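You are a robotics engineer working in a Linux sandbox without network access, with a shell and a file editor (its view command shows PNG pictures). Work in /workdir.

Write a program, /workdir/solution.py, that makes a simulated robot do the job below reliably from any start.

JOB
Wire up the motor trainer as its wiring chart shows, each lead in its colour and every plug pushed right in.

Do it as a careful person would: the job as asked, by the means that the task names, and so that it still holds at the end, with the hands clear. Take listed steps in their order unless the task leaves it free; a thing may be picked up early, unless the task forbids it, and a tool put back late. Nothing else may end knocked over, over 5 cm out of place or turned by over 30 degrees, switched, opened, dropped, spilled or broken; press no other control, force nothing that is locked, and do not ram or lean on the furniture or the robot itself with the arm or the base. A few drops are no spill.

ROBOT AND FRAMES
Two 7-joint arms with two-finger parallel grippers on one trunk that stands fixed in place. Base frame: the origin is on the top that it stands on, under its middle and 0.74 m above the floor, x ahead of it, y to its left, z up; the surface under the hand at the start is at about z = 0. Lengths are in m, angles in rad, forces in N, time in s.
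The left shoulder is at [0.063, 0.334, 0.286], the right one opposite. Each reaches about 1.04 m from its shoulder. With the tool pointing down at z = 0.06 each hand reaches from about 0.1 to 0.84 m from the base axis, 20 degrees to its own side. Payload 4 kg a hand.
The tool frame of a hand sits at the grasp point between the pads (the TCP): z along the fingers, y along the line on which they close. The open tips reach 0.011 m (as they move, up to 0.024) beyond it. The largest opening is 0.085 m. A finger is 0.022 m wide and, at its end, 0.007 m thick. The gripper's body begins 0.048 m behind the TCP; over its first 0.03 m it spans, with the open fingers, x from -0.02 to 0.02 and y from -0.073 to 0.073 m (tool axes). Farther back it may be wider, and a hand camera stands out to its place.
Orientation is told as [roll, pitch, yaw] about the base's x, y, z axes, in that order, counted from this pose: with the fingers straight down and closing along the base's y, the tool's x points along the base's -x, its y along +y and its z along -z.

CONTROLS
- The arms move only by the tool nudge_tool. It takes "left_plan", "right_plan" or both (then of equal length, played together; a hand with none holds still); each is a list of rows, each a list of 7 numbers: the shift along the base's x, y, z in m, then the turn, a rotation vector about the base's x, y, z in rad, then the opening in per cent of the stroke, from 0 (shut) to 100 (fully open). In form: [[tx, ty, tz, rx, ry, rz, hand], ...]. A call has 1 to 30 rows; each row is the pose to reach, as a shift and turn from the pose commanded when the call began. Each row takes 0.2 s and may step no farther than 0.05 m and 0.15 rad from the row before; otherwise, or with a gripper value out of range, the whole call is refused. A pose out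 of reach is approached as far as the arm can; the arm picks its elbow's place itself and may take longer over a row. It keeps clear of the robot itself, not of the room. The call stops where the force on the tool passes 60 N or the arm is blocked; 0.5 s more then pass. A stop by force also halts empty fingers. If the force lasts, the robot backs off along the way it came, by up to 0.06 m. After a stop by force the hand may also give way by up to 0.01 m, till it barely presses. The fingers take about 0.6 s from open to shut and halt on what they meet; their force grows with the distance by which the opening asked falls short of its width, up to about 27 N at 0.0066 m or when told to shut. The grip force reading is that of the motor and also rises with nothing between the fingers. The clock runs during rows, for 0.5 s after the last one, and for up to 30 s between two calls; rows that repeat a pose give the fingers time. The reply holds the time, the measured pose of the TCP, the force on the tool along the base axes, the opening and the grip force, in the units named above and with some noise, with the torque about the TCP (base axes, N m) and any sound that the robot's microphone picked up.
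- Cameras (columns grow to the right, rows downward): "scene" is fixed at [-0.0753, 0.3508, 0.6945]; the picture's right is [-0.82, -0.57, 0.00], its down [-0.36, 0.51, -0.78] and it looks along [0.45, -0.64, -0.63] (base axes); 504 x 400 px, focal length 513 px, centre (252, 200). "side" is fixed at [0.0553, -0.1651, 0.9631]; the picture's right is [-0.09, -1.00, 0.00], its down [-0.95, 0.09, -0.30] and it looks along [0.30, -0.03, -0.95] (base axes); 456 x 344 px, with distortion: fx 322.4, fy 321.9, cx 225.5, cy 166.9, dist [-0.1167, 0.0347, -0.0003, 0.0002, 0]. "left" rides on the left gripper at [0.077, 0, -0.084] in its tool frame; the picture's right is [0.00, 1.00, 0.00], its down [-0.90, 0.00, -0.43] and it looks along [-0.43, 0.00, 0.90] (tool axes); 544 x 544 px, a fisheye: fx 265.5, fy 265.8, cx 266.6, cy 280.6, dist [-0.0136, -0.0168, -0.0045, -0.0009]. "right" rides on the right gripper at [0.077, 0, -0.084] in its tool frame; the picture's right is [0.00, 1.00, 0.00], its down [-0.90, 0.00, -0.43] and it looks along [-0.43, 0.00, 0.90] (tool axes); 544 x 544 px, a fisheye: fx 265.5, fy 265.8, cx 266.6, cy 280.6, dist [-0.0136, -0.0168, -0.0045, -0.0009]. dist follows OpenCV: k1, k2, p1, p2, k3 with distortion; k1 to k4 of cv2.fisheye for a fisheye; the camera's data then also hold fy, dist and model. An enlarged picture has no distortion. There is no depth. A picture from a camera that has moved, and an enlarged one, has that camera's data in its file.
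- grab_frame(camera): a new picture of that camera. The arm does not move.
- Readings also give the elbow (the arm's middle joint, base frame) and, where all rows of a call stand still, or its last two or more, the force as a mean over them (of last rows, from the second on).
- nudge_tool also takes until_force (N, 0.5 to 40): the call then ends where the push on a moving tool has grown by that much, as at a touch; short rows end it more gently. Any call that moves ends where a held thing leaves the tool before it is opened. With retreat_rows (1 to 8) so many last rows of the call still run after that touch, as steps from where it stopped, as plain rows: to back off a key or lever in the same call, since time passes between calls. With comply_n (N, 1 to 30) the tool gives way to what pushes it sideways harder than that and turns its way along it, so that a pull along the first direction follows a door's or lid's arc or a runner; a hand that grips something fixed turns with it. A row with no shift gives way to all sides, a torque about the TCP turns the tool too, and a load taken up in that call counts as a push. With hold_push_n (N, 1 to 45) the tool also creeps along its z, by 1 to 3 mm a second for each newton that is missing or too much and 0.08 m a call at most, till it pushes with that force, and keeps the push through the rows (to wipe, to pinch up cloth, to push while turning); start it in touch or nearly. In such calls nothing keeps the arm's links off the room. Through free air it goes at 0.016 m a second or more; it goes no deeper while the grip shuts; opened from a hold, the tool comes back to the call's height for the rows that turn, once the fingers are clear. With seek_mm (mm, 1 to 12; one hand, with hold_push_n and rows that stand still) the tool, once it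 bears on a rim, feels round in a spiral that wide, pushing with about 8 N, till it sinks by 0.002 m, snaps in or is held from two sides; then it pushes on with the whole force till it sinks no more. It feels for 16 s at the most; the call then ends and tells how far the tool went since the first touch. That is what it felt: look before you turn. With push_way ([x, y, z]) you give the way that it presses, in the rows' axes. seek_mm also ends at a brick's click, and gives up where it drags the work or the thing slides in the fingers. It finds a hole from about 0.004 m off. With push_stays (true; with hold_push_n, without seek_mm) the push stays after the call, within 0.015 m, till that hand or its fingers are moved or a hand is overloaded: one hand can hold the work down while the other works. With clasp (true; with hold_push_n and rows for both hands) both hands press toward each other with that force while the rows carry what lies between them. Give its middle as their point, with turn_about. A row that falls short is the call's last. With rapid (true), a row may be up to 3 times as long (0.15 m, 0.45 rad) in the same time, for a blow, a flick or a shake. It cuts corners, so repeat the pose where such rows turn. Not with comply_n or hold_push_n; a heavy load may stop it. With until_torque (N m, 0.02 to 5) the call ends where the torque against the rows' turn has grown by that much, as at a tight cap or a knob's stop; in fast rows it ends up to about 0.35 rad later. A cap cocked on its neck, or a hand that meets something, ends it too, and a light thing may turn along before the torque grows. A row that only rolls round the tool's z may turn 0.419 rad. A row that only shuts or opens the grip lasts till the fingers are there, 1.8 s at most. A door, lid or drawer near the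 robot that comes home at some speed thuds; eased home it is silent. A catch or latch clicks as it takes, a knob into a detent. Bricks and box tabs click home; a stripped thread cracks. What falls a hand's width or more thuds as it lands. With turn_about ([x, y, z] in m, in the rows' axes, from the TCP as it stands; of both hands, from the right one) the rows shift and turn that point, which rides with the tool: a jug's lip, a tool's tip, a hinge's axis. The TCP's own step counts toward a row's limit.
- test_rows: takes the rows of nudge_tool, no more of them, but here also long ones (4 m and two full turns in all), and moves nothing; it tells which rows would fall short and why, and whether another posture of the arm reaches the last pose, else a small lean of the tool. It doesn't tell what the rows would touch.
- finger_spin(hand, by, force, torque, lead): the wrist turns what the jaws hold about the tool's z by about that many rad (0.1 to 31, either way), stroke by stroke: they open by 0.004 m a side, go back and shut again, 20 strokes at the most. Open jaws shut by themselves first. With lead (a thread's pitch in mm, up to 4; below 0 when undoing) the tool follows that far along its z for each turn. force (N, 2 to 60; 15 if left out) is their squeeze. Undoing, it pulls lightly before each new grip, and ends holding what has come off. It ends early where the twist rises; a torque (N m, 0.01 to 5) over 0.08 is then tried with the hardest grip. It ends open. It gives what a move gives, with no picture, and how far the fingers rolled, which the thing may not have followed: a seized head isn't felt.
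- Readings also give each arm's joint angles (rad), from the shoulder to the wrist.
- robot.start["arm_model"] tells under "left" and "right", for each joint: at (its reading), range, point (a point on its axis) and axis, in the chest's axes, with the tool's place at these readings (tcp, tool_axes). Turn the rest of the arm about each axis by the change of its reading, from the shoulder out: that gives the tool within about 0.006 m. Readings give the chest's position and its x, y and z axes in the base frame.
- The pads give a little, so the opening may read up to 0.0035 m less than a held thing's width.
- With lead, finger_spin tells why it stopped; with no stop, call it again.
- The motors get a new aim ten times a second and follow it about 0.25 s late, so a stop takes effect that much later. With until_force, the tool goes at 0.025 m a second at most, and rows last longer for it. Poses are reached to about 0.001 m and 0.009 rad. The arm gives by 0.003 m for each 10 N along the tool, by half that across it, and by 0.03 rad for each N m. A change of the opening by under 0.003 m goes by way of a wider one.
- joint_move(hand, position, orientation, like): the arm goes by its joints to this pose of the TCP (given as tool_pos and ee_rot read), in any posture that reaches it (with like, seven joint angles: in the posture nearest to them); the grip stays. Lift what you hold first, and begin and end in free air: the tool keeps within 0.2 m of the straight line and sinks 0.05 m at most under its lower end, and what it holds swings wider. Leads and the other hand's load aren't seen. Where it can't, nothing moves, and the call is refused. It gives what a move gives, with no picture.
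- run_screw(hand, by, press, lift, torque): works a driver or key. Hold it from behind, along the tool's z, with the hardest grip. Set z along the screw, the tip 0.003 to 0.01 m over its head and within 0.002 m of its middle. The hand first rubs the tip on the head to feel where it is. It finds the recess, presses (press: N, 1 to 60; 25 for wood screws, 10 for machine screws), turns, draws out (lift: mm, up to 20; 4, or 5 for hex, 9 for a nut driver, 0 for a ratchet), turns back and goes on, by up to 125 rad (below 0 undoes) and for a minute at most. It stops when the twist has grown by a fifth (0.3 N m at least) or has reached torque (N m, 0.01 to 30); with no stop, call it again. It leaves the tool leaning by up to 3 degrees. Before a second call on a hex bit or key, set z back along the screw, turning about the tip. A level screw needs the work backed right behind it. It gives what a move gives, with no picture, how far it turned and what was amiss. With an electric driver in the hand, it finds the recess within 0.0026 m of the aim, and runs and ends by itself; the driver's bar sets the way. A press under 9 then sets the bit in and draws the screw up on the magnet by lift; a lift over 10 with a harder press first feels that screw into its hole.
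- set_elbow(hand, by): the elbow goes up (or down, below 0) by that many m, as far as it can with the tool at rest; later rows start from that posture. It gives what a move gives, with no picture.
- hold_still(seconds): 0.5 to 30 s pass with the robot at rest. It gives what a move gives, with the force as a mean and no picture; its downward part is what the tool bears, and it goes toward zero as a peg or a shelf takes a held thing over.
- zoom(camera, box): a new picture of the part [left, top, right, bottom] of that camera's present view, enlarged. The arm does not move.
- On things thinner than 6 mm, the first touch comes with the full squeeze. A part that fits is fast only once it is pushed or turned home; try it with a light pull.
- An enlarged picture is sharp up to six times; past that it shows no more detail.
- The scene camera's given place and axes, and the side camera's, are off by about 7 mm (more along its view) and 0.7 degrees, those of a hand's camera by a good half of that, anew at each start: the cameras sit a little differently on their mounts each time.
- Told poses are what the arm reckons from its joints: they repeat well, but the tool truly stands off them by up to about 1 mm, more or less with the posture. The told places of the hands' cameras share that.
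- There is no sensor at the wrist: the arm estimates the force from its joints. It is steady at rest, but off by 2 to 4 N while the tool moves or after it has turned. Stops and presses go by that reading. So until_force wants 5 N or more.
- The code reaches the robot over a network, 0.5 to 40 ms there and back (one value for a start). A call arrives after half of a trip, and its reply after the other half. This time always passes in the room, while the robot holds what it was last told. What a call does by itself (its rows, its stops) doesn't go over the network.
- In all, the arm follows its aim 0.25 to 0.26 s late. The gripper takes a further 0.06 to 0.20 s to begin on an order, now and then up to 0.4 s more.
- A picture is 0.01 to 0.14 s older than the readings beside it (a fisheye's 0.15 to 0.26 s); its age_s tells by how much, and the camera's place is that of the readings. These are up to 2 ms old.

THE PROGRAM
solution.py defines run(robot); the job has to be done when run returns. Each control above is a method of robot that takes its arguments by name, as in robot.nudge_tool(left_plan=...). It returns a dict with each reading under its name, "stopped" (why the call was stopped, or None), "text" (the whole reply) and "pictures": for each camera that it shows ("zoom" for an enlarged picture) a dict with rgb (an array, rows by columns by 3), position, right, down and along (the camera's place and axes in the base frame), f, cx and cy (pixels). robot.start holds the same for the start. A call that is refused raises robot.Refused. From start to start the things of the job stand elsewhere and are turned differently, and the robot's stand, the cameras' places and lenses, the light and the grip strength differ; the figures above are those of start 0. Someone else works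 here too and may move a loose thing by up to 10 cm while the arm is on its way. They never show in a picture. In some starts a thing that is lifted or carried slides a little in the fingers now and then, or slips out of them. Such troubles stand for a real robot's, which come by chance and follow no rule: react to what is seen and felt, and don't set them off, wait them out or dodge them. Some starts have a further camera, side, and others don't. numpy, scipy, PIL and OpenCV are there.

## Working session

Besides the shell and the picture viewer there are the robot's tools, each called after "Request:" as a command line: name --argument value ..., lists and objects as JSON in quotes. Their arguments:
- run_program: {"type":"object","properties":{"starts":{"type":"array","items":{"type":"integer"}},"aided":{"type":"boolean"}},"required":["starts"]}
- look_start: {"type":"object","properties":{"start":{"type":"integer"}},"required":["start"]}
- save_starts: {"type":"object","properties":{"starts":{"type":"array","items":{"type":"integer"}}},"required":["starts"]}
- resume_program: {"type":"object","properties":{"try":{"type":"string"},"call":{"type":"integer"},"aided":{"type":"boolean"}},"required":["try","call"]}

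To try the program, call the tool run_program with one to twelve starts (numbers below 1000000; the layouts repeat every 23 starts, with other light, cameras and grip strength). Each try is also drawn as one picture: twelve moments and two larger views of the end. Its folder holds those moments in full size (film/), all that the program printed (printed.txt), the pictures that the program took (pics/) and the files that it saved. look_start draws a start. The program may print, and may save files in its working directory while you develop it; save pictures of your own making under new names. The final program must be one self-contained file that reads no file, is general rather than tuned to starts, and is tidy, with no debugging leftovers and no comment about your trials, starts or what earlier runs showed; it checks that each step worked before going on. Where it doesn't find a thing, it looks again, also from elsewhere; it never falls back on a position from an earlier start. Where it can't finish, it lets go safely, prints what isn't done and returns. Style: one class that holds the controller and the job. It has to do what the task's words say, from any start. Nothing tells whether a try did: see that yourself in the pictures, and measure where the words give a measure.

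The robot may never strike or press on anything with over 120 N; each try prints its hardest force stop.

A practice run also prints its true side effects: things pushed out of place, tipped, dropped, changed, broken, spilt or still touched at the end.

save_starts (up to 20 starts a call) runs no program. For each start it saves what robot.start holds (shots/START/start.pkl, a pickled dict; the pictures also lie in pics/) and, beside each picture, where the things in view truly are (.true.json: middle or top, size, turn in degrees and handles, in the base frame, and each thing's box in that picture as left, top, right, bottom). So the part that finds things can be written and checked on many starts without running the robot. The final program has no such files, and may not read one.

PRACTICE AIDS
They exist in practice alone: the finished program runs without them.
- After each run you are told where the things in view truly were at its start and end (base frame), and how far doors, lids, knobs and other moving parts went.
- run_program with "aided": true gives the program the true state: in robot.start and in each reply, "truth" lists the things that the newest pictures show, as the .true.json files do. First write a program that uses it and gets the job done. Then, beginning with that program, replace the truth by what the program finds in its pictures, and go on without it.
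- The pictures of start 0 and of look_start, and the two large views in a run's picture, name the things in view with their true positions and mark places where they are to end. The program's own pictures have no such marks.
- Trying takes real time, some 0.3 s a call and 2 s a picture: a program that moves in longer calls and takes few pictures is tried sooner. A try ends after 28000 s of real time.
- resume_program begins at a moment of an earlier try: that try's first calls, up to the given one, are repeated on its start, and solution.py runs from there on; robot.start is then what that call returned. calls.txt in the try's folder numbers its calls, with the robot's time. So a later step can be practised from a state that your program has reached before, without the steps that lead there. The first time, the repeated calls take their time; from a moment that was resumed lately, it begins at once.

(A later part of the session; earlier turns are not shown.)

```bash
                self.aim[self.hand] = self.pose(self.hand) if self.reading["stopped"] else self.aim[self.hand]
                if self.depth(grip, hole) < 0.004:
                    self.move(settle=2, hold_push_n=18, seek_mm=4, push_way=way.tolist())
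                else:
                    self.move(self.shifted(way * 0.016), speed=0.015, until_force=24)
            if "snap" in self.heard:
                return
            self.move(self.shifted(-way * (max(self.depth(grip, hole), 0) + STAND_OFF)), speed=0.02)
        raise Setback(f"the {colour} plug didn't go into {name}")

    def release(self):
        """Ease off the push, open a little and go up."""
        position, _ = self.pose(self.hand)
        way = self.facing()[:, 0]
        self.move(self.shifted(way * min((position - self.aim[self.hand][0]) @ way + 0.001, 0)), speed=0.05)
        self.move(opening=0.019, settle=1)
        self.rise(LOOK_HEIGHT)

    def let_go(self):
        """Lay down whatever the fingers hold, clear of the trainer, and go up."""
        hand = self.hand
        if self.opening[hand] == 0 and self.reading[hand + "_grip_width"] > 0.002:
            x, _, z = self.in_trainer(self.pose(hand)[0])
            if z > 0.04:
                self.move(self.shifted(self.facing()[:, 0] * min(-0.11 - x, 0)), speed=0.06)
                self.move(self.shifted(UP * (FINGER_REACH + 0.005 - z)), speed=0.025, until_force=6)
        if self.opening[hand] == 0:
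            self.move(opening=0.02, settle=1)
        self.rise(LOOK_HEIGHT)

    # ----------------------------------------------------------------- the job

    def connect(self, colour):
        """Put one more plug of a lead into its socket."""
        self.survey(colour)
        plan = self.plan(colour)
        try:
            self.use(plan["hand"])
            grip = self.pick(plan)
            position, tool = self.pose(self.hand)
            path = self.carry_path(grip, position + tool @ grip[0], tool @ grip[1], plan["socket"], plan["long_way"])
            self.must_move(*path, speed=0.08)
            self.insert(colour, plan["socket"], grip)
        except Setback:
            self.failures.append((plan["hand"], plan["centre"]))
            raise
        self.seated.add(plan["socket"])
        self.release()
        print(f"{colour} plug is in {plan['socket']}")

    def prepare(self):
        self.hand = "right"
        self.park()
        self.find_wall()
        self.hand = "left"
        self.find_trainer()
        self.calibrate()

    def run(self):
        self.prepare()
        for colour in WIRING:
            for _ in range(6):
                if not self.open_sockets(colour):
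                    break
                try:
                    self.connect(colour)
                except Setback as setback:
                    print(f"trying again: {setback}")
                    self.let_go()
        self.park()
        missing = [f"{colour} plug in {name}" for colour in WIRING for name in self.open_sockets(colour)]
        print("not done: " + ", ".join(missing) if missing else "all eight plugs are in")


def run(robot):
    TrainerWiring(robot).run()
E
cat > dev/wrap.py <<'E'


# ======================= development wrapper (not part of the final program)
import pickle, time, traceback
class Spy:
    def __init__(s, robot):
        s.r=robot; s.start=robot.start; s.Refused=robot.Refused; s.n=0; s.truth=robot.start.get('truth'); s.log=[]
    def __getattr__(s,name):
        def call(**kw):
            try: r=getattr(s.r,name)(**kw)
            except s.Refused as e:
                print('   REFUSED',name,e); raise
            s.n+=1
            if r.get('truth'): s.truth=r['truth']
            if 't' in r:
                h=kw.get('hand') or ('left' if 'left_plan' in kw else 'right')
                ex=[l[:150] for l in r['text'].split('\n') if not l.startswith(('t:','left_','right_','chest','left joints','right joints'))]
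                op={k:v for k,v in kw.items() if k in('until_force','seek_mm')}
                print(f'   #{s.n} {name[:5]} {h[0]} t={r["t"]}',r[h+'_tool_pos'],r[h+'_ee_rot'],'F',r[h+'_wrist_force'],'w',r[h+'_grip_width'],op or '',('q',r[h+'_joint angles'],np.round(kw['like'],2).tolist()) if name=='joint_move' else '',ex or '')
            else: print(f'   #{s.n} {name}')
            s.log.append((s.n,name,kw,{k:v for k,v in r.items() if k!='pictures'}))
            return r
        return call
def f3(v,k=1000,d=1): return np.round(np.array(v)*k,d).tolist()
class Dbg(TrainerWiring):
    rec=[]
    def keep(s,kind,**kw):
        def slim(v):
            if isinstance(v,dict) and 'rgb' in v: return {**v,'rgb':v['rgb'].astype(np.uint8)}
            if isinstance(v,list): return [slim(x) for x in v]
            return v
        s.rec.append(dict(kind=kind,n=s.robot.n,hand=s.hand,reading={k:v for k,v in s.reading.items() if k!='pictures'},trainer=dict(s.trainer),seated=set(s.seated),truth=s.robot.truth,wall=s.wall,**{k:slim(v) for k,v in kw.items()}))
    def near(s,colour,centre,frame):
        T=[t for t in s.robot.truth or [] if t['name']==colour+' plug']
        if not T: return ''
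        c=centre+frame[:,0]*0.002; t=min(T,key=lambda t:np.linalg.norm(t['centre']-c))
        return f"err {f3(frame.T@(c-t['centre']))} yaw {np.degrees(yaw_of(frame)):.1f}/{t['yaw']+90} pitch {-np.degrees(np.arcsin(frame[2,0])):.1f}/{90-t['tilt']} z {t['foot_top_z']}"
    def find_wall(s):
        super().find_wall(); print('wall',round(s.wall,3))
    def calibrate(s):
        print('coarse',f3(s.trainer[s.hand][0]),yaw_of(s.trainer[s.hand][1]))
        super().calibrate(); print('CAL',s.hand,f3(s.trainer[s.hand][0]),round(yaw_of(s.trainer[s.hand][1]),4),f3(s.mount_error[s.hand]))
    def find_plugs(s,view,colour,*a,**k):
        r=super().find_plugs(view,colour,*a,**k); s.keep('find',view=view,colour=colour,args=a,out=r)
        for p in r: print('  found',colour,round(p[0],2),f3(p[1]),s.near(colour,p[1],p[2]))
        return r
    def fit_plug(s,views,colour,*a,**k):
        r=super().fit_plug(views,colour,*a,**k); s.keep('fit',views=views,colour=colour,args=a,kw=k,out=r)
        print('  fit',len(views),colour,'share %.2f'%r[2],f3(r[0]),s.near(colour,r[0],r[1])); return r
    def plan(s,*a):
        t=time.process_time(); p=super().plan(*a); print('PLAN',{k:(v if k!='centre' else f3(v)) for k,v in p.items() if k not in('frame','path')},'yaw %.0f'%np.degrees(yaw_of(p['frame'])),'%.1fs'%(time.process_time()-t)); return p
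    def choose_grasp(s,view,*a,**k):
        r=super().choose_grasp(view,*a,**k); s.keep('grasp',view=view,args=a,out=r); print('  grasp',{k:np.round(v,4).tolist() for k,v in r.items() if k!='clutter'}); return r
    def line_up(s,colour,name,grip):
        h,g=super().line_up(colour,name,grip); print('  lineup hole',f3(h-s.socket(name)),'grip',f3(grip[0]),'->',f3(g[0]),'turn',f3(turn_between(grip[1],g[1]),57.3)); return h,g
    def insert(s,colour,name,grip):
        super().insert(colour,name,grip); print('  depth',f3(s.depth(grip,s.socket(name))))
def run(robot):
    spy=Spy(robot); d=Dbg(spy)
    try: d.run()
    finally: pickle.dump((d.rec,spy.log),open('rec.pkl','wb'))
E
cat > dev/mk.sh <<'E'
#!/bin/bash
cd /workdir; cat dev/main.py dev/wrap.py > solution.py; python3 -m py_compile solution.py
E
chmod +x dev/mk.sh; dev/mk.sh
cat > dev/t1.py <<'E'
from util import *
import main as M, time
S=pickle.load(open('shots/0/start.pkl','rb'))
class R: start=S; Refused=Exception
w=M.TrainerWiring(R)
w.trainer['left']=(np.array([0.4455,-0.1447,0]),M.heading_frame(0.005)); w.mount_error['left']=np.array([0.48,-2.17,-1.7,0.06,1.31,0.93])/1000
L=pickle.load(open('runs/007_start0/log.pkl','rb'))
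def draw(v,c,f):
    im=np.clip(v['rgb']*1.5,0,255).astype(np.uint8); im[v['hidden']>0,1]//=2
    p,n,m=M.plug_outline(v,c,f)
    for u in M.project(v,c+p@f.T): cv2.circle(im,tuple(np.round(u*16).astype(int)),16,(0,255,0),-1,shift=4)
    return im[...,::-1]
ims=[]
w.reading=S; v=w.as_view(S['pictures']['left']); w.note_bench(v); print(w.bench)
t=time.time()
for col in M.WIRING: print(col,[(round(a,2),b.round(3),np.degrees(M.yaw_of(c)).round()) for a,b,c in w.find_plugs(v,col,np.arange(-0.38,0.02,0.001),np.arange(-0.42,0.42,0.001),3)])
print(time.time()-t)
for i in (1,3,5,7,9):
    w.reading=L[i][2]; v=w.as_view(L[i][1]['pictures']['zoom']); p,R_=w.pose('left')
    t=time.time()
    if i<7: c,f,s=w.fit_plug([v],'black',np.array([0.364,-0.004,0.006]),M.heading_frame(0.2),(0.01,0.01,0.001,0.05,0.2))
    else: c,f,s=w.fit_plug([v],'black',p+R_@[-0.004,0,0.0195],R_@M.DOWN,(0.005,0.0015,0.0015,0.08,0.015)); print(w.find_disc(v,w.socket('0V'),0.004))
    print(c.round(4),(R_.T@(c-p)).round(4),f[:,0].round(3),s,time.time()-t); ims.append(draw(v,c,f))
mont(ims,'v/a.png',3,1.2)
for h in M.HANDS:
    t=time.time(); w.reading=S; w.hand=h; print(w.best_posture(h,[w.rest_pose(h)]),time.time()-t)
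E
python3 dev/t1.py
```

```text
{'left': array([ 99.4375 , 113.26367, 122.50098], dtype=float32)}
red [(1.23, array([ 0.347, -0.115,  0.006]), np.float64(23.0)), (1.23, array([ 0.325, -0.065,  0.006]), np.float64(23.0)), (0.65, array([ 0.297, -0.077,  0.006]), np.float64(-157.0))]
blue [(1.24, array([ 0.385, -0.176,  0.006]), np.float64(-7.0)), (1.22, array([ 0.377, -0.229,  0.006]), np.float64(-7.0)), (0.66, array([ 0.355, -0.172,  0.006]), np.float64(173.0))]
black [(1.2, array([ 0.364, -0.006,  0.006]), np.float64(8.0)), (1.16, array([0.354, 0.047, 0.006]), np.float64(8.0)), (0.76, array([0.43 , 0.157, 0.006]), np.float64(23.0))]
yellow [(1.09, array([ 0.366, -0.342,  0.006]), np.float64(30.0)), (1.05, array([ 0.391, -0.39 ,  0.006]), np.float64(30.0)), (0.57, array([ 0.341, -0.357,  0.006]), np.float64(-142.0))]
5.363990068435669
[ 0.3651 -0.0037  0.0063] [-0.0037  0.0004  0.0436] [0.983 0.183 0.005] 0.9302325581395349 0.06678605079650879
[ 0.3656 -0.0038  0.0058] [-0.0053 -0.0001  0.0203] [0.983 0.181 0.001] 0.6953125 0.06798386573791504
[ 0.3658 -0.004   0.006 ] [-0.0054 -0.0002  0.0197] [0.984 0.177 0.002] 0.9090909090909091 0.06423068046569824
(array([ 0.4449   , -0.0247015,  0.036    ]), 0.0)
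[ 0.4075 -0.0247  0.0363] [-0.005  -0.0004  0.0191] [ 1.     0.014 -0.003] 0.8260869565217391 0.06547260284423828
(array([ 0.4449   , -0.0247015,  0.036    ]), 0.0)
[ 0.4149 -0.0248  0.0365] [-0.0051 -0.0003  0.019 ] [1.    0.014 0.001] 0.8620689655172413 0.06602716445922852
(np.float64(0.14699165208688525), array([ 1.22736716, -0.19210743,  1.00007405,  1.48540767,  0.16423294,
        1.75830964,  2.43669836])) 0.07927989959716797Traceback (most recent call last):
  File "/workdir/dev/t1.py", line 26, in <module>
    t=time.time(); w.reading=S; w.hand=h; print(w.best_posture(h,[w.rest_pose(h)]),time.time()-t)
                                                ~~~~~~~~~~~~~~^^^^^^^^^^^^^^^^^^^^
  File "/workdir/dev/main.py", line 376, in best_posture
    if cost < best[0] and all(self.gap(self.forward(hand, between)[:2], self.opening[hand]) > 0.005
                          ~~~^^^^^^^^^^^^^^^^^^^^^^^^^^^^^^^^^^^^^^^^^^^^^^^^^^^^^^^^^^^^^^^^^^^^^^
                              for between in np.linspace(now, joints, 9)[1:-1]):
                              ^^^^^^^^^^^^^^^^^^^^^^^^^^^^^^^^^^^^^^^^^^^^^^^^^
  File "/workdir/dev/main.py", line 376, in <genexpr>
    if cost < best[0] and all(self.gap(self.forward(hand, between)[:2], self.opening[hand]) > 0.005
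                              ~~~~~~~~^^^^^^^^^^^^^^^^^^^^^^^^^^^^^^^^^^^^^^^^^^^^^^^^^^^^^
  File "/workdir/dev/main.py", line 395, in gap
    local = self.in_trainer(centres)
  File "/workdir/dev/main.py", line 408, in in_trainer
    origin, axes = self.trainer[self.hand]
                   ~~~~~~~~~~~~^^^^^^^^^^^
KeyError: 'right'
```

View /workdir/v/a.png

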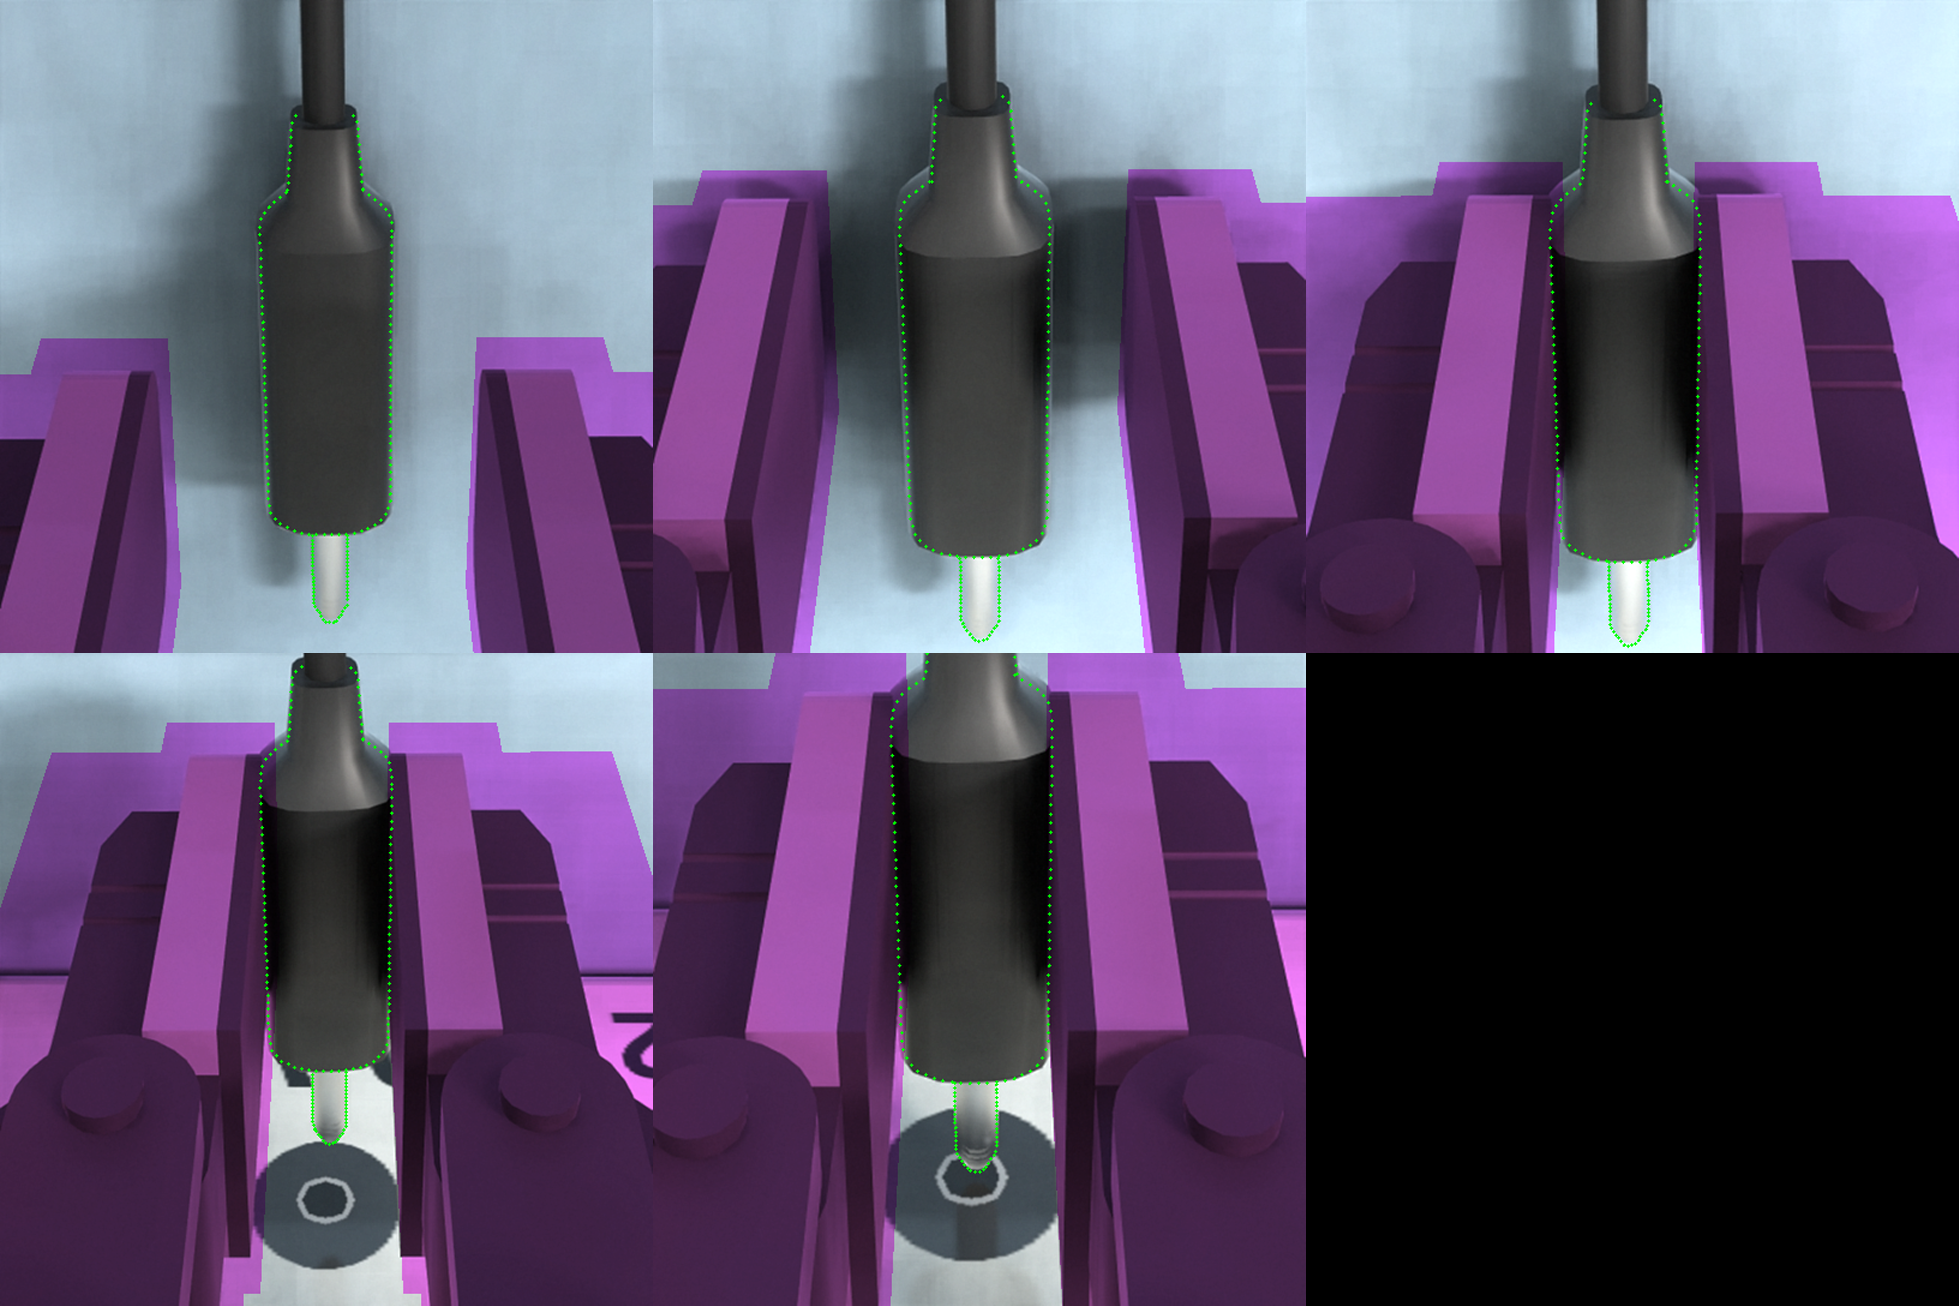

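```bash
cd /workdir && ls && ls dev runs && cat dev/main.py
```

```text
__pycache__
dev
mont.py
pics
runs
shots
solution.py
start0
v
dev:
ba0.py
col.py
col2.py
geo.py
kin.py
lib.py
main.py
mk.sh
t1.py
util.py
wrap.py

runs:
003_start4
004_start0
005_start0
006_start0
006_start4
007_start0
008_start0
"""Wire up the motor trainer: four leads, eight banana plugs, one row of sockets.

The hand cameras find the trainer, and its socket row calibrates them.  Each plug
is then found by its colour, picked from above, measured between the fingers,
lined up with its socket and pushed until it snaps home.
"""
import cv2
import numpy as np
from scipy.ndimage import map_coordinates
from scipy.optimize import least_squares
from scipy.spatial.transform import Rotation

# What the wiring chart asks for, inner leads first.
WIRING = {"red": ("12V", "V+"), "blue": ("B", "M1"), "black": ("0V", "GND"), "yellow": ("A", "M2")}

# The trainer's frame: origin on the bench under the middle of its front, x into it, y to its left.
SOCKETS = {"5V": 0.190, "12V": 0.155, "0V": 0.120, "V+": 0.065, "GND": 0.030,
           "A": -0.010, "B": -0.045, "M1": -0.100, "M2": -0.135, "T": -0.185}
SOCKET_HEIGHT = 0.036
SOCKET_RADIUS = 0.008
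TRAINER_BOXES = [((0.0, -0.22, 0.0), (0.10, 0.22, 0.06)),        # case
                 ((0.05, -0.20, 0.0), (0.10, 0.20, 0.105)),      # motor and heat sink
                 ((0.11, -0.30, 0.0), (0.40, 0.30, 0.10)),       # the chart that leans behind it
                 ((0.15, -0.30, 0.0), (0.40, 0.30, 0.18)),
                 ((0.19, -0.30, 0.0), (0.40, 0.30, 0.28))]

# A plug's frame: origin in the middle of its body, x toward the pin, z up.
PLUG_TIP, PLUG_FRONT, PLUG_END, PLUG_HALF = 0.029, 0.015, -0.025, 0.006
PLUG_PARTS = {  # cross-sections: place along x, half width, exponent of the superellipse
    "body": [(0.015, 0.0049, 2.8), (0.014, 0.0058, 2.8), (-0.015, 0.0058, 2.8), (-0.018, 0.0033, 2.0)],
    "tail": [(-0.018, 0.0033, 2.0), (-0.025, 0.0028, 2.0)],
    "pin": [(0.015, 0.00165, 2.0), (0.027, 0.0017, 2.0), (0.029, 0.0008, 2.0)],
    "cable": [(-0.0245, 0.0021, 2.0), (-0.035, 0.0021, 2.0)]}

STROKE = 0.085
FINGER_REACH = 0.024      # how far nearly shut fingertips stand beyond the tool point
FINGER_HALF_WIDTH = 0.011
FINGER_THICKNESS = 0.007
DOWN = np.diag([-1.0, 1.0, -1.0])
UP = np.array([0.0, 0.0, 1.0])
HANDS = ("left", "right")

SURVEY_HEIGHT = 0.22
LOOK_HEIGHT = 0.16
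CARRY_HEIGHT = 0.058
STAND_OFF = 0.012


def turn(vector):
    return cv2.Rodrigues(np.asarray(vector, float))[0]


def turn_between(start, end):
    return Rotation.from_matrix(end @ start.T).as_rotvec()


def heading_frame(yaw, pitch=0.0):
    """Axes with x along a heading; a positive pitch dips x."""
    return turn([0, 0, yaw]) @ turn([0, pitch, 0])


def yaw_of(frame):
    return np.arctan2(frame[1, 0], frame[0, 0])


def wrap(angle):
    return (angle + np.pi) % (2 * np.pi) - np.pi


def box_corners(low, high):
    return np.array([[x, y, z] for x in (low[0], high[0]) for y in (low[1], high[1]) for z in (low[2], high[2])])


def project(view, points):
    """Pixels of points in the base frame."""
    x, y, z = np.moveaxis((np.asarray(points) - view["position"]) @ view["axes"], -1, 0)
    if view["dist"] is None:
        scale = 1 / np.maximum(z, 1e-6)
    else:
        radius = np.maximum(np.hypot(x, y), 1e-9)
        angle = np.minimum(np.arctan2(radius, z), 1.4)
        scale = angle * np.polyval([*view["dist"][::-1], 1], angle ** 2) / radius
    return np.stack([view["cx"] + view["f"] * scale * x, view["cy"] + view["fy"] * scale * y], -1)


def sample(image, pixels):
    """An image's values at a two-dimensional array of pixels."""
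    pixels = pixels.astype(np.float32)
    return cv2.remap(image, pixels[..., 0], pixels[..., 1], cv2.INTER_LINEAR)


def plane_grid(origin, row_axis, column_axis, rows, columns):
    return origin + rows[:, None, None] * row_axis + columns[None, :, None] * column_axis


def hull_mask(shape, pixels):
    mask = np.zeros(shape[:2], np.uint8)
    cv2.fillConvexPoly(mask, cv2.convexHull(np.round(np.clip(pixels, -9999, 9999)).astype(np.int32)), 1)
    return mask


def colour_map(view, colour):
    """How much each pixel looks like a lead of that colour: about 0 on the bench, about 1 on the lead."""
    red, green, blue = np.moveaxis(np.log(view["rgb"] + 6.0) - np.log(view["bench"] + 6.0), -1, 0)
    if colour == "red":
        value = (red - green - 0.1) / 0.8
    elif colour == "yellow":
        value = (green - blue - 0.1 - 1.5 * np.maximum(red - green - 0.45, 0)) / 0.8
    elif colour == "blue":
        value = (blue - red - 0.1) / 0.5
    else:
        tint = np.maximum(np.maximum(red - green, green - blue), blue - red)
        value = (-(red + green + blue) / 3 - 0.25) / 0.6
        value = np.minimum(value, 1.2) * np.clip((0.55 - tint) / 0.2, 0, 1)
    return np.clip(value, 0, 1.2).astype(np.float32)


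def plug_template(yaw, cell):
    """Weights that respond to a plug lying at that yaw in a map whose rows run along x."""
    reach = int(0.036 / cell)
    x, y = np.mgrid[-reach:reach + 1, -reach:reach + 1] * cell * 1000
    along, across = x * np.cos(yaw) + y * np.sin(yaw), np.abs(y * np.cos(yaw) - x * np.sin(yaw))
    weights = np.zeros(x.shape, np.float32)
    for first, last, inner, outer, weight in ((-14, 14, 0, 4.5, 1.0), (-30, -16, 0, 2, 0.3), (-14, 14, 9, 12, -0.5),
                                              (18, 32, 0, 6, -0.4), (-28, -20, 6, 9, -0.2)):
        zone = (along >= first) & (along <= last) & (across >= inner) & (across <= outer)
        weights += zone * (weight / zone.sum())
    return weights


def plug_vertices(part):
    angle = np.arange(24) * np.pi / 12
    rings = []
    for place, half, power in PLUG_PARTS[part]:
        radius = half / (np.abs(np.cos(angle)) ** power + np.abs(np.sin(angle)) ** power) ** (1 / power)
        rings.append(np.c_[np.full(24, place), radius * np.cos(angle), radius * np.sin(angle)])
    return np.vstack(rings)


def plug_outline(view, centre, frame):
    """Points on a plug's silhouette (in its own frame), their outward normals in the picture, and which are metal."""
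    vertices = {part: plug_vertices(part) for part in PLUG_PARTS}
    pixels = {part: project(view, centre + v @ frame.T).astype(np.float32) for part, v in vertices.items()}
    order = {part: cv2.convexHull(p, returnPoints=False).ravel() for part, p in pixels.items()}
    step = 0.0007 * view["f"] / np.linalg.norm(centre - view["position"])
    points, normals, metal = [], [], []
    for part, covers in (("body", ("tail",)), ("tail", ("body", "cable")), ("pin", ("body",))):
        ring = np.r_[order[part], order[part][0]]
        polygon, solid = pixels[part][ring], vertices[part][ring]
        edges = np.diff(polygon, axis=0)
        lengths = np.maximum(np.linalg.norm(edges, axis=1), 1e-6)
        ends = np.cumsum(lengths)
        for distance in np.arange(step / 2, ends[-1], step / 2 if part == "pin" else step):
            k = np.searchsorted(ends, distance)
            share = 1 - (ends[k] - distance) / lengths[k]
            pixel = polygon[k] + share * edges[k]
            normal = np.array([edges[k, 1], -edges[k, 0]]) / lengths[k]
            normal *= np.sign(normal @ (pixel - polygon.mean(0)))
            outside = tuple(map(float, pixel + 0.4 * step * normal))
            if all(cv2.pointPolygonTest(pixels[c][order[c]], outside, False) < 0 for c in covers):
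                points.append(solid[k] + share * (solid[k + 1] - solid[k]))
                normals.append(normal)
                metal.append(part == "pin")
    return np.array(points), np.array(normals), np.array(metal)


class Setback(Exception):
    """A step didn't work; the job looks again and goes on."""


class TrainerWiring:
    def __init__(self, robot):
        self.robot = robot
        self.reading = start = robot.start
        self.aim = {hand: self.pose(hand) for hand in HANDS}
        self.opening = dict.fromkeys(HANDS, STROKE)
        self.heard = ""
        chest, chest_axes = np.array(start["chest position"]), np.array(start["chest axes"])
        self.arm, self.lens, self.mount = {}, {}, {}
        for hand in HANDS:
            model, picture = start["arm_model"][hand], start["pictures"][hand]
            self.arm[hand] = {
                "at": np.array(model["at"]), "range": np.array(model["range"]),
                "points": chest + np.array(model["point"]) @ chest_axes, "axes": np.array(model["axis"]) @ chest_axes,
                "tcp": chest + np.array(model["tcp"]) @ chest_axes, "tool": (np.array(model["tool_axes"]) @ chest_axes).T}
            position, tool = self.pose(hand)
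            self.lens[hand] = picture
            self.mount[hand] = (tool.T @ (picture["position"] - position),
                                tool.T @ np.array([picture[k] for k in ("right", "down", "along")]).T)
        self.mount_error = {hand: np.zeros(6) for hand in HANDS}
        self.bench = {}              # the bench's colour in each camera
        self.trainer = {}            # the trainer's origin and axes as each arm measures them
        self.wall = -np.inf
        self.hand = "left"           # the arm at work; the other one is parked
        self.seated = set()
        self.loose = {}              # colour: the plugs last seen lying
        self.failures = []

    # ------------------------------------------------------------------ motion

    def pose(self, hand):
        tool = Rotation.from_euler("xyz", self.reading[hand + "_ee_rot"]).as_matrix() @ DOWN
        return np.array(self.reading[hand + "_tool_pos"]), tool

    def joints(self, hand):
        return np.array(self.reading[hand + "_joint angles"])

    def take(self, reply):
        self.reading = reply
        self.heard += " ".join(line for line in reply["text"].splitlines() if line.startswith("heard"))

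    @staticmethod
    def in_steps(pose, goals, length, angle):
        poses = []
        for position, tool in goals:
            shift, spin = position - pose[0], turn_between(pose[1], tool)
            count = int(np.ceil(max(np.linalg.norm(shift) / length, np.linalg.norm(spin) / angle, 1)))
            poses += [(pose[0] + shift * k / count, turn(spin * k / count) @ pose[1]) for k in range(1, count + 1)]
            pose = (position, tool)
        return poses

    def move(self, *goals, speed=0.15, opening=None, settle=0, **options):
        """Take the working hand through some poses; tell whether it got to the last one."""
        hand = self.hand
        if opening is not None:
            self.opening[hand] = opening
        poses = self.in_steps(self.aim[hand], goals or [self.aim[hand]], 0.2 * speed, 0.12)
        poses += poses[-1:] * settle
        for first in range(0, len(poses), 24):
            origin, tool = self.aim[hand]
            part = poses[first:first + 24]
            rows = [[*map(float, p - origin), *map(float, turn_between(tool, t)), 100 * self.opening[hand] / STROKE]
                    for p, t in part]
            self.take(self.robot.nudge_tool(**{hand + "_plan": rows}, **options))
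            if self.reading["stopped"] or "out of reach" in self.reading["text"]:
                self.aim[hand] = self.pose(hand)
                return False
            self.aim[hand] = part[-1]
        return True

    def must_move(self, *goals, **options):
        if not self.move(*goals, **options):
            raise Setback("the hand didn't get where it was sent")

    def shifted(self, shift):
        position, tool = self.aim[self.hand]
        return position + shift, tool

    def travel(self, pose, joints):
        """Go through free air to a pose, in a chosen posture."""
        hand = self.hand
        angles = Rotation.from_matrix(pose[1] @ DOWN).as_euler("xyz")
        try:
            self.take(self.robot.joint_move(hand=hand, position=pose[0].tolist(), orientation=angles.tolist(),
                                            like=joints.tolist()))
        except self.robot.Refused as refusal:
            raise Setback(f"no way for the {hand} arm: {refusal}")
        if self.reading["stopped"] or np.linalg.norm(self.pose(hand)[0] - pose[0]) > 0.005:
            self.aim[hand] = self.pose(hand)
            raise Setback("the arm didn't get where it was sent")
        self.aim[hand] = pose

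    def go_to(self, *poses):
        """Travel to the first pose in a posture from which the others can be reached as well."""
        cost, joints = self.best_posture(self.hand, poses)
        if joints is None:
            raise Setback("a pose is out of reach")
        self.travel(poses[0], joints)

    def rise(self, height):
        self.move(self.shifted(UP * max(height - self.aim[self.hand][0][2], 0)))

    def rest_pose(self, hand):
        """High in front of the arm's own shoulder."""
        shoulder = self.arm[hand]["points"][1]
        return np.array([shoulder[0] + 0.28, shoulder[1], 0.45]), heading_frame(0.5) @ DOWN

    def park(self):
        self.rise(0.32)
        self.go_to(self.rest_pose(self.hand))

    def use(self, hand):
        """Make this the working hand."""
        if hand == self.hand:
            return
        self.park()
        other, self.hand = self.hand, hand
        if hand not in self.trainer:
            self.trainer[hand] = self.trainer[other]
            self.calibrate()

    # -------------------------------------------------------------- kinematics

    def forward(self, hand, joints):
        """The tool's pose, and a point on each joint's axis with that axis."""
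        arm = self.arm[hand]
        spin, shift, points, axes = np.eye(3), np.zeros(3), [], []
        for point, axis, angle in zip(arm["points"], arm["axes"], joints - arm["at"]):
            points.append(spin @ point + shift)
            axes.append(spin @ axis)
            spin = spin @ turn(axis * angle)
            shift = points[-1] - spin @ point
        return spin @ arm["tcp"] + shift, spin @ arm["tool"], np.array(points), np.array(axes)

    def follow(self, hand, joints, pose, rounds=2):
        """Reach a nearby pose with the least joint motion, as the arm itself does."""
        for _ in range(rounds):
            position, tool, points, axes = self.forward(hand, joints)
            error = np.r_[pose[0] - position, cv2.Rodrigues(pose[1] @ tool.T)[0].ravel()]
            jacobian = np.r_[np.cross(axes, position - points).T, axes.T]
            joints = joints + jacobian.T @ np.linalg.solve(jacobian @ jacobian.T + 1e-4 * np.eye(6), error)
        return joints, jacobian, np.linalg.norm(error[:3])

    def postures(self, hand, pose):
        """Joint angles for a pose, with the elbow swung to various places."""
        joints = self.joints(hand)
        for step in self.in_steps(self.forward(hand, joints)[:2], [pose], 0.03, 0.2):
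            joints = self.follow(hand, joints, step)[0]
        joints, jacobian, miss = self.follow(hand, joints, pose, 5)
        if miss > 0.002:
            return []
        found, first_way = [joints], np.linalg.svd(jacobian)[2][-1]
< truncated lines 354-725 >
...ench."""
        level = heading_frame(yaw_of(frame))
        tool = level @ turn([0, lean, 0]) @ DOWN
        point = centre + level[:, 0] * place
        point[2] = self.at(0, 0, tip_height + FINGER_HALF_WIDTH * abs(np.sin(lean)))[2]
        point += tool[:, 2] * (point[2] - centre[2]) / np.cos(lean) - UP * 0
        point[2] = self.at(0, 0, tip_height + FINGER_HALF_WIDTH * abs(np.sin(lean)))[2]
        return point - tool[:, 2] * FINGER_REACH, tool

    @staticmethod
    def holding(grip, centre, frame):
        """The tool's pose that puts a held plug (its centre and axes in the tool's frame) at a pose."""
        tool = frame @ grip[1].T
        return centre - tool @ grip[0], tool

    def carry_path(self, grip, centre, frame, name, long_way):
        """From the bench, over the other leads, to just before a socket."""
        x, y, _ = self.in_trainer(centre)
        start = np.array([min(x, -0.05), y, CARRY_HEIGHT])
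        end = np.array([-PLUG_TIP - STAND_OFF, SOCKETS[name], CARRY_HEIGHT])
        yaw = wrap(yaw_of(frame) - yaw_of(self.facing()))
        yaw -= 2 * np.pi * np.sign(yaw) * long_way
        path = [self.holding(grip, centre + 0.015 * UP, frame)]
        path += [self.holding(grip, self.at(*(start + (end - start) * k)), self.facing(yaw * (1 - k)))
                 for k in np.linspace(0, 1, 4)]
        return path + [self.holding(grip, self.at(*end[:2], SOCKET_HEIGHT), self.facing())]

    def look_pose(self, grasp):
        """Above a grasp, with the camera nearly over the plug where there is room for that."""
        position, tool = grasp
        for ahead in (0.04, 0.0):
            pose = (position - ahead * tool[:, 0]) * (1, 1, 0) + LOOK_HEIGHT * UP, tool
            if self.gap(pose, 0.03) > 0.02:
                break
        return pose

    def plan(self, colour):
        """Choose the plug, the socket, the arm and its posture for a lead's next step."""
        plugs, names = self.loose[colour], self.open_sockets(colour)
        pairs = []
        for index, (_, centre, frame) in enumerate(plugs):
            for name in names:
                cost = 5 * np.linalg.norm(centre - self.socket(name))
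                if len(plugs) == 2:
                    other = plugs[1 - index]
                    on_left = (centre - other[1]) @ (frame[:, 1] + other[2][:, 1]) > 0
                    cost += 2.0 * (on_left != (SOCKETS[name] == max(SOCKETS[n] for n in names)))
                pairs.append((cost, centre, frame, name))
        options = []
        for cost, centre, frame, name in pairs:
            for hand in HANDS:
                tried = sum(h == hand and np.linalg.norm(c - centre) < 0.02 for h, c in self.failures)
                for lean in (0.0, -0.2, 0.15):
                    for long_way in (False, True):
                        extra = 0.5 * (hand != self.hand) + 4 * abs(lean) + 3 * long_way + 1.5 * tried
                        options.append((cost + extra, centre, frame, name, hand, lean, long_way))
        best = None
        for cost, centre, frame, name, hand, lean, long_way in sorted(options, key=lambda option: option[0]):
            if best and cost >= best["cost"]:
                break
            grasp = self.grasp_pose(centre, frame, -0.004, 0.002, lean)
            grip = grasp[1].T @ (centre - grasp[0]), grasp[1].T @ frame
            path = [self.look_pose(grasp), grasp] + self.carry_path(grip, centre, frame, name, long_way)
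            path.append(self.holding(grip, self.socket(name) - self.facing()[:, 0] * 0.005, self.facing()))
            effort, joints = self.best_posture(hand, path)
            cost += effort + 5 * (self.gap(grasp, 0.022) < 0.002)
            if joints is not None and (not best or cost < best["cost"]):
                best = {"cost": cost, "colour": colour, "centre": centre, "frame": frame, "socket": name,
                        "hand": hand, "lean": lean, "long_way": long_way, "path": path}
        if not best:
            raise Setback(f"neither arm reaches the {colour} plug")
        return best

    def choose_grasp(self, view, centre, frame, lean):
        """Where along a plug to hold it, how wide and how low, and from where the fingers slide in."""
        cell = 0.0005
        along, across = np.arange(-0.065, 0.065, cell), np.arange(-0.035, 0.0351, cell)
        level = heading_frame(yaw_of(frame))
        grid = plane_grid(centre, level[:, 0], level[:, 1], along, across)
        own = np.zeros_like(view["hidden"])
        for part in PLUG_PARTS:
            own |= hull_mask(own.shape, project(view, centre + plug_vertices(part) @ frame.T))
        own = cv2.dilate(sample(own, project(view, grid)), np.ones((6, 6)))
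        leads = {colour: sample(colour_map(view, colour), project(view, grid)) > 0.65 for colour in WIRING}
        clutter = np.any(list(leads.values()), axis=0) & (own == 0) & (np.abs(across) > 0.005)
        clutter = cv2.morphologyEx(clutter.astype(np.uint8), cv2.MORPH_OPEN, np.ones((3, 3)))
        thick = cv2.morphologyEx(clutter, cv2.MORPH_OPEN, cv2.getStructuringElement(cv2.MORPH_ELLIPSE, (16, 16)))
        weight = (clutter + 3.0 * thick) * (cell * 1000) ** 2

        def under_fingers(place, opening, margin=0.0015):
            return weight[np.ix_(np.abs(along - place) < FINGER_HALF_WIDTH + margin,
                                 np.abs(across) < opening / 2 + FINGER_THICKNESS + margin)].sum()

        best = None
        for opening in (0.022, 0.018):
            for place in (-0.004, -0.001, -0.007, -0.010):
                for slide in (0.0, *np.arange(0.006, 0.05, 0.004), *-np.arange(0.006, 0.04, 0.004)):
                    cost = (under_fingers(place + slide, opening) + 0.05 * under_fingers(place, opening)
                            + 600 * abs(place + 0.004) + 1000 * (0.022 - opening)
                            + (4 + abs(slide) * (200 if slide > 0 else 500)) * (slide != 0))
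                    if best and cost >= best["cost"]:
                        continue
                    if all(self.gap(self.grasp_pose(centre, frame, s, 0.002, lean), opening) > 0.002
                           for s in (place, place + slide)):
                        best = {"cost": cost, "place": place, "opening": opening, "slide": slide}
        if not best:
            raise Setback("there is no room for the fingers at the plug")
        crowded = max(under_fingers(best["place"] + s, best["opening"]) for s in (0, best["slide"])) > 2
        best["tip_height"] = 0.0042 if crowded else 0.002
        best["clutter"] = clutter
        return best

    # ---------------------------------------------------------------- handling

    def pick(self, plan):
        """Take a plug from the bench.  Gives its centre and axes in the tool's frame."""
        colour, centre, lean = plan["colour"], plan["centre"], plan["lean"]
        self.go_to(*plan["path"])
        self.move(opening=0.022, settle=2)
        high = self.look_closely(centre + box_corners((-0.055, -0.055, 0), (0.055, 0.055, 0)))
        x, y, _ = self.in_trainer(centre)
        spread = np.arange(-0.06, 0.06, 0.001)
        found = self.find_plugs(high, colour, x + spread, y + spread, 2)
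        if not found:
            raise Setback(f"the {colour} plug isn't where it was seen")
        _, centre, frame = min(found, key=lambda plug: np.linalg.norm(plug[1] - centre))
        if np.linalg.norm(centre - plan["centre"]) > 0.02 or frame[:, 0] @ plan["frame"][:, 0] < 0.9:
            raise Setback(f"the {colour} plug lies otherwise than it was seen")
        lying = (0.01, 0.01, 0.001, 0.05, 0.2)
        centre, frame, share = self.fit_plug([high], colour, centre, frame, lying)
        if share < 0.35:
            raise Setback(f"what was seen is no {colour} plug")
        choice = self.choose_grasp(high, centre, frame, lean)

        def fingers_at(place, height):
            return self.grasp_pose(centre, frame, place, height, lean)

        landing = choice["place"] + choice["slide"]
        position, tool = fingers_at(landing, choice["tip_height"])
        self.must_move((position + 0.09 * UP, tool), (position + 0.045 * UP, tool), opening=choice["opening"], settle=2)
        low = self.look_closely(centre + box_corners((-0.034, -0.012, 0), (0.034, 0.012, 0)) @ frame.T)
        if self.fit_plug([low], colour, centre, frame, (0.001, 0.001, 0.002, 0.05, 0.05))[2] < 0.3:
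            raise Setback(f"the {colour} plug has moved")
        centre, frame, share = self.fit_plug([high, low], colour, centre, frame, (0.01, 0.01, 0.002, 0.1, 0.2))
        height = choice["tip_height"] + max(self.in_trainer(centre)[2] - PLUG_HALF - choice["tip_height"], 0)
        position, tool = fingers_at(landing, height)
        self.must_move((position + 0.04 * UP, tool))
        if not self.move((position, tool), speed=0.025, until_force=6):
            if self.pose(self.hand)[0][2] > position[2] + 0.003:
                raise Setback("the fingers met something beside the plug")
        if choice["slide"]:
            self.must_move(fingers_at(choice["place"], height), speed=0.025, until_force=8)
        self.move(opening=0.0, settle=1)
        if abs(self.reading[self.hand + "_grip_width"] - 2 * PLUG_HALF) > 0.0015:
            raise Setback(f"the fingers don't hold the {colour} plug alone")
        position, tool = self.pose(self.hand)
        along, _, depth = tool.T @ (centre - position)
        axis = tool.T @ frame[:, 0]
        return np.array([along, 0, depth]), DOWN @ turn([0, np.arctan2(axis[2], -axis[0]), 0])

    def measure_grip(self, view, colour, grip):
        """The held plug's pose in the tool's frame, as a picture shows it."""
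        position, tool = self.pose(self.hand)
        centre, frame = position + tool @ grip[0], tool @ grip[1]
        spread = (0.005, 0.0015, 0.0015, 0.08, 0.015)
        best = self.fit_plug([view], colour, centre, frame, spread)
        if best[2] < 0.7:
            others = [self.fit_plug([view], colour, centre, frame, spread, s) for s in (-0.005, 0.005, -0.01, 0.01)]
            best = max([best] + others, key=lambda fit: fit[2])
        if best[2] < 0.35:
            raise Setback(f"the {colour} plug isn't seen between the fingers")
        return tool.T @ (best[0] - position), tool.T @ best[1]

    def line_up(self, colour, name, grip):
        """Measure the held plug and its socket until the pin stands square before the hole."""
        square = self.facing()
        hole = self.socket(name)
        for _ in range(3):
            self.must_move(self.holding(grip, hole - square[:, 0] * (PLUG_TIP + STAND_OFF), square), speed=0.05, settle=2)
            view = self.look_closely(hole + box_corners((-0.075, -0.012, -0.004), (0.004, 0.012, 0.012)) @ square.T)
            before, grip = grip, self.measure_grip(view, colour, grip)
            seen, share = self.find_disc(view, self.socket(name), 0.004)
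            if share > 0.35:
                hole = seen
            if np.linalg.norm(turn_between(before[1], grip[1])) < 0.06 and np.linalg.norm(before[0] - grip[0]) < 0.004:
                break
        return hole, grip

    def depth(self, grip, hole):
        """How far the held plug's pin is in."""
        position, tool = self.pose(self.hand)
        return (position + tool @ (grip[0] + grip[1][:, 0] * PLUG_TIP) - hole) @ self.facing()[:, 0]

    def insert(self, colour, name, grip):
        square, full = self.facing(), PLUG_TIP - PLUG_FRONT
        way = square[:, 0]
        for _ in range(3):
            hole, grip = self.line_up(colour, name, grip)
            self.must_move(self.holding(grip, hole - way * (PLUG_TIP + 0.004), square), speed=0.05, settle=1)
            self.heard = ""
            self.move(self.shifted(way * (0.004 + full + 0.007)), speed=0.015, until_force=16)
            if "snap" not in self.heard:
                self.aim[self.hand] = self.pose(self.hand) if self.reading["stopped"] else self.aim[self.hand]
                if self.depth(grip, hole) < 0.004:
                    self.move(settle=2, hold_push_n=18, seek_mm=4, push_way=way.tolist())
                else:
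                    self.move(self.shifted(way * 0.016), speed=0.015, until_force=24)
            if "snap" in self.heard:
                return
            self.move(self.shifted(-way * (max(self.depth(grip, hole), 0) + STAND_OFF)), speed=0.02)
        raise Setback(f"the {colour} plug didn't go into {name}")

    def release(self):
        """Ease off the push, open a little and go up."""
        position, _ = self.pose(self.hand)
        way = self.facing()[:, 0]
        self.move(self.shifted(way * min((position - self.aim[self.hand][0]) @ way + 0.001, 0)), speed=0.05)
        self.move(opening=0.019, settle=1)
        self.rise(LOOK_HEIGHT)

    def let_go(self):
        """Lay down whatever the fingers hold, clear of the trainer, and go up."""
        hand = self.hand
        if self.opening[hand] == 0 and self.reading[hand + "_grip_width"] > 0.002:
            x, _, z = self.in_trainer(self.pose(hand)[0])
            if z > 0.04:
                self.move(self.shifted(self.facing()[:, 0] * min(-0.11 - x, 0)), speed=0.06)
                self.move(self.shifted(UP * (FINGER_REACH + 0.005 - z)), speed=0.025, until_force=6)
        if self.opening[hand] == 0:
            self.move(opening=0.02, settle=1)
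        self.rise(LOOK_HEIGHT)

    # ----------------------------------------------------------------- the job

    def connect(self, colour):
        """Put one more plug of a lead into its socket."""
        self.survey(colour)
        plan = self.plan(colour)
        try:
            self.use(plan["hand"])
            grip = self.pick(plan)
            position, tool = self.pose(self.hand)
            path = self.carry_path(grip, position + tool @ grip[0], tool @ grip[1], plan["socket"], plan["long_way"])
            self.must_move(*path, speed=0.08)
            self.insert(colour, plan["socket"], grip)
        except Setback:
            self.failures.append((plan["hand"], plan["centre"]))
            raise
        self.seated.add(plan["socket"])
        self.release()
        print(f"{colour} plug is in {plan['socket']}")

    def prepare(self):
        self.hand = "right"
        self.park()
        self.find_wall()
        self.hand = "left"
        self.find_trainer()
        self.calibrate()

    def run(self):
        self.prepare()
        for colour in WIRING:
            for _ in range(6):
                if not self.open_sockets(colour):
                    break
                try:
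                    self.connect(colour)
                except Setback as setback:
                    print(f"trying again: {setback}")
                    self.let_go()
        self.park()
        missing = [f"{colour} plug in {name}" for colour in WIRING for name in self.open_sockets(colour)]
        print("not done: " + ", ".join(missing) if missing else "all eight plugs are in")


def run(robot):
    TrainerWiring(robot).run()
```

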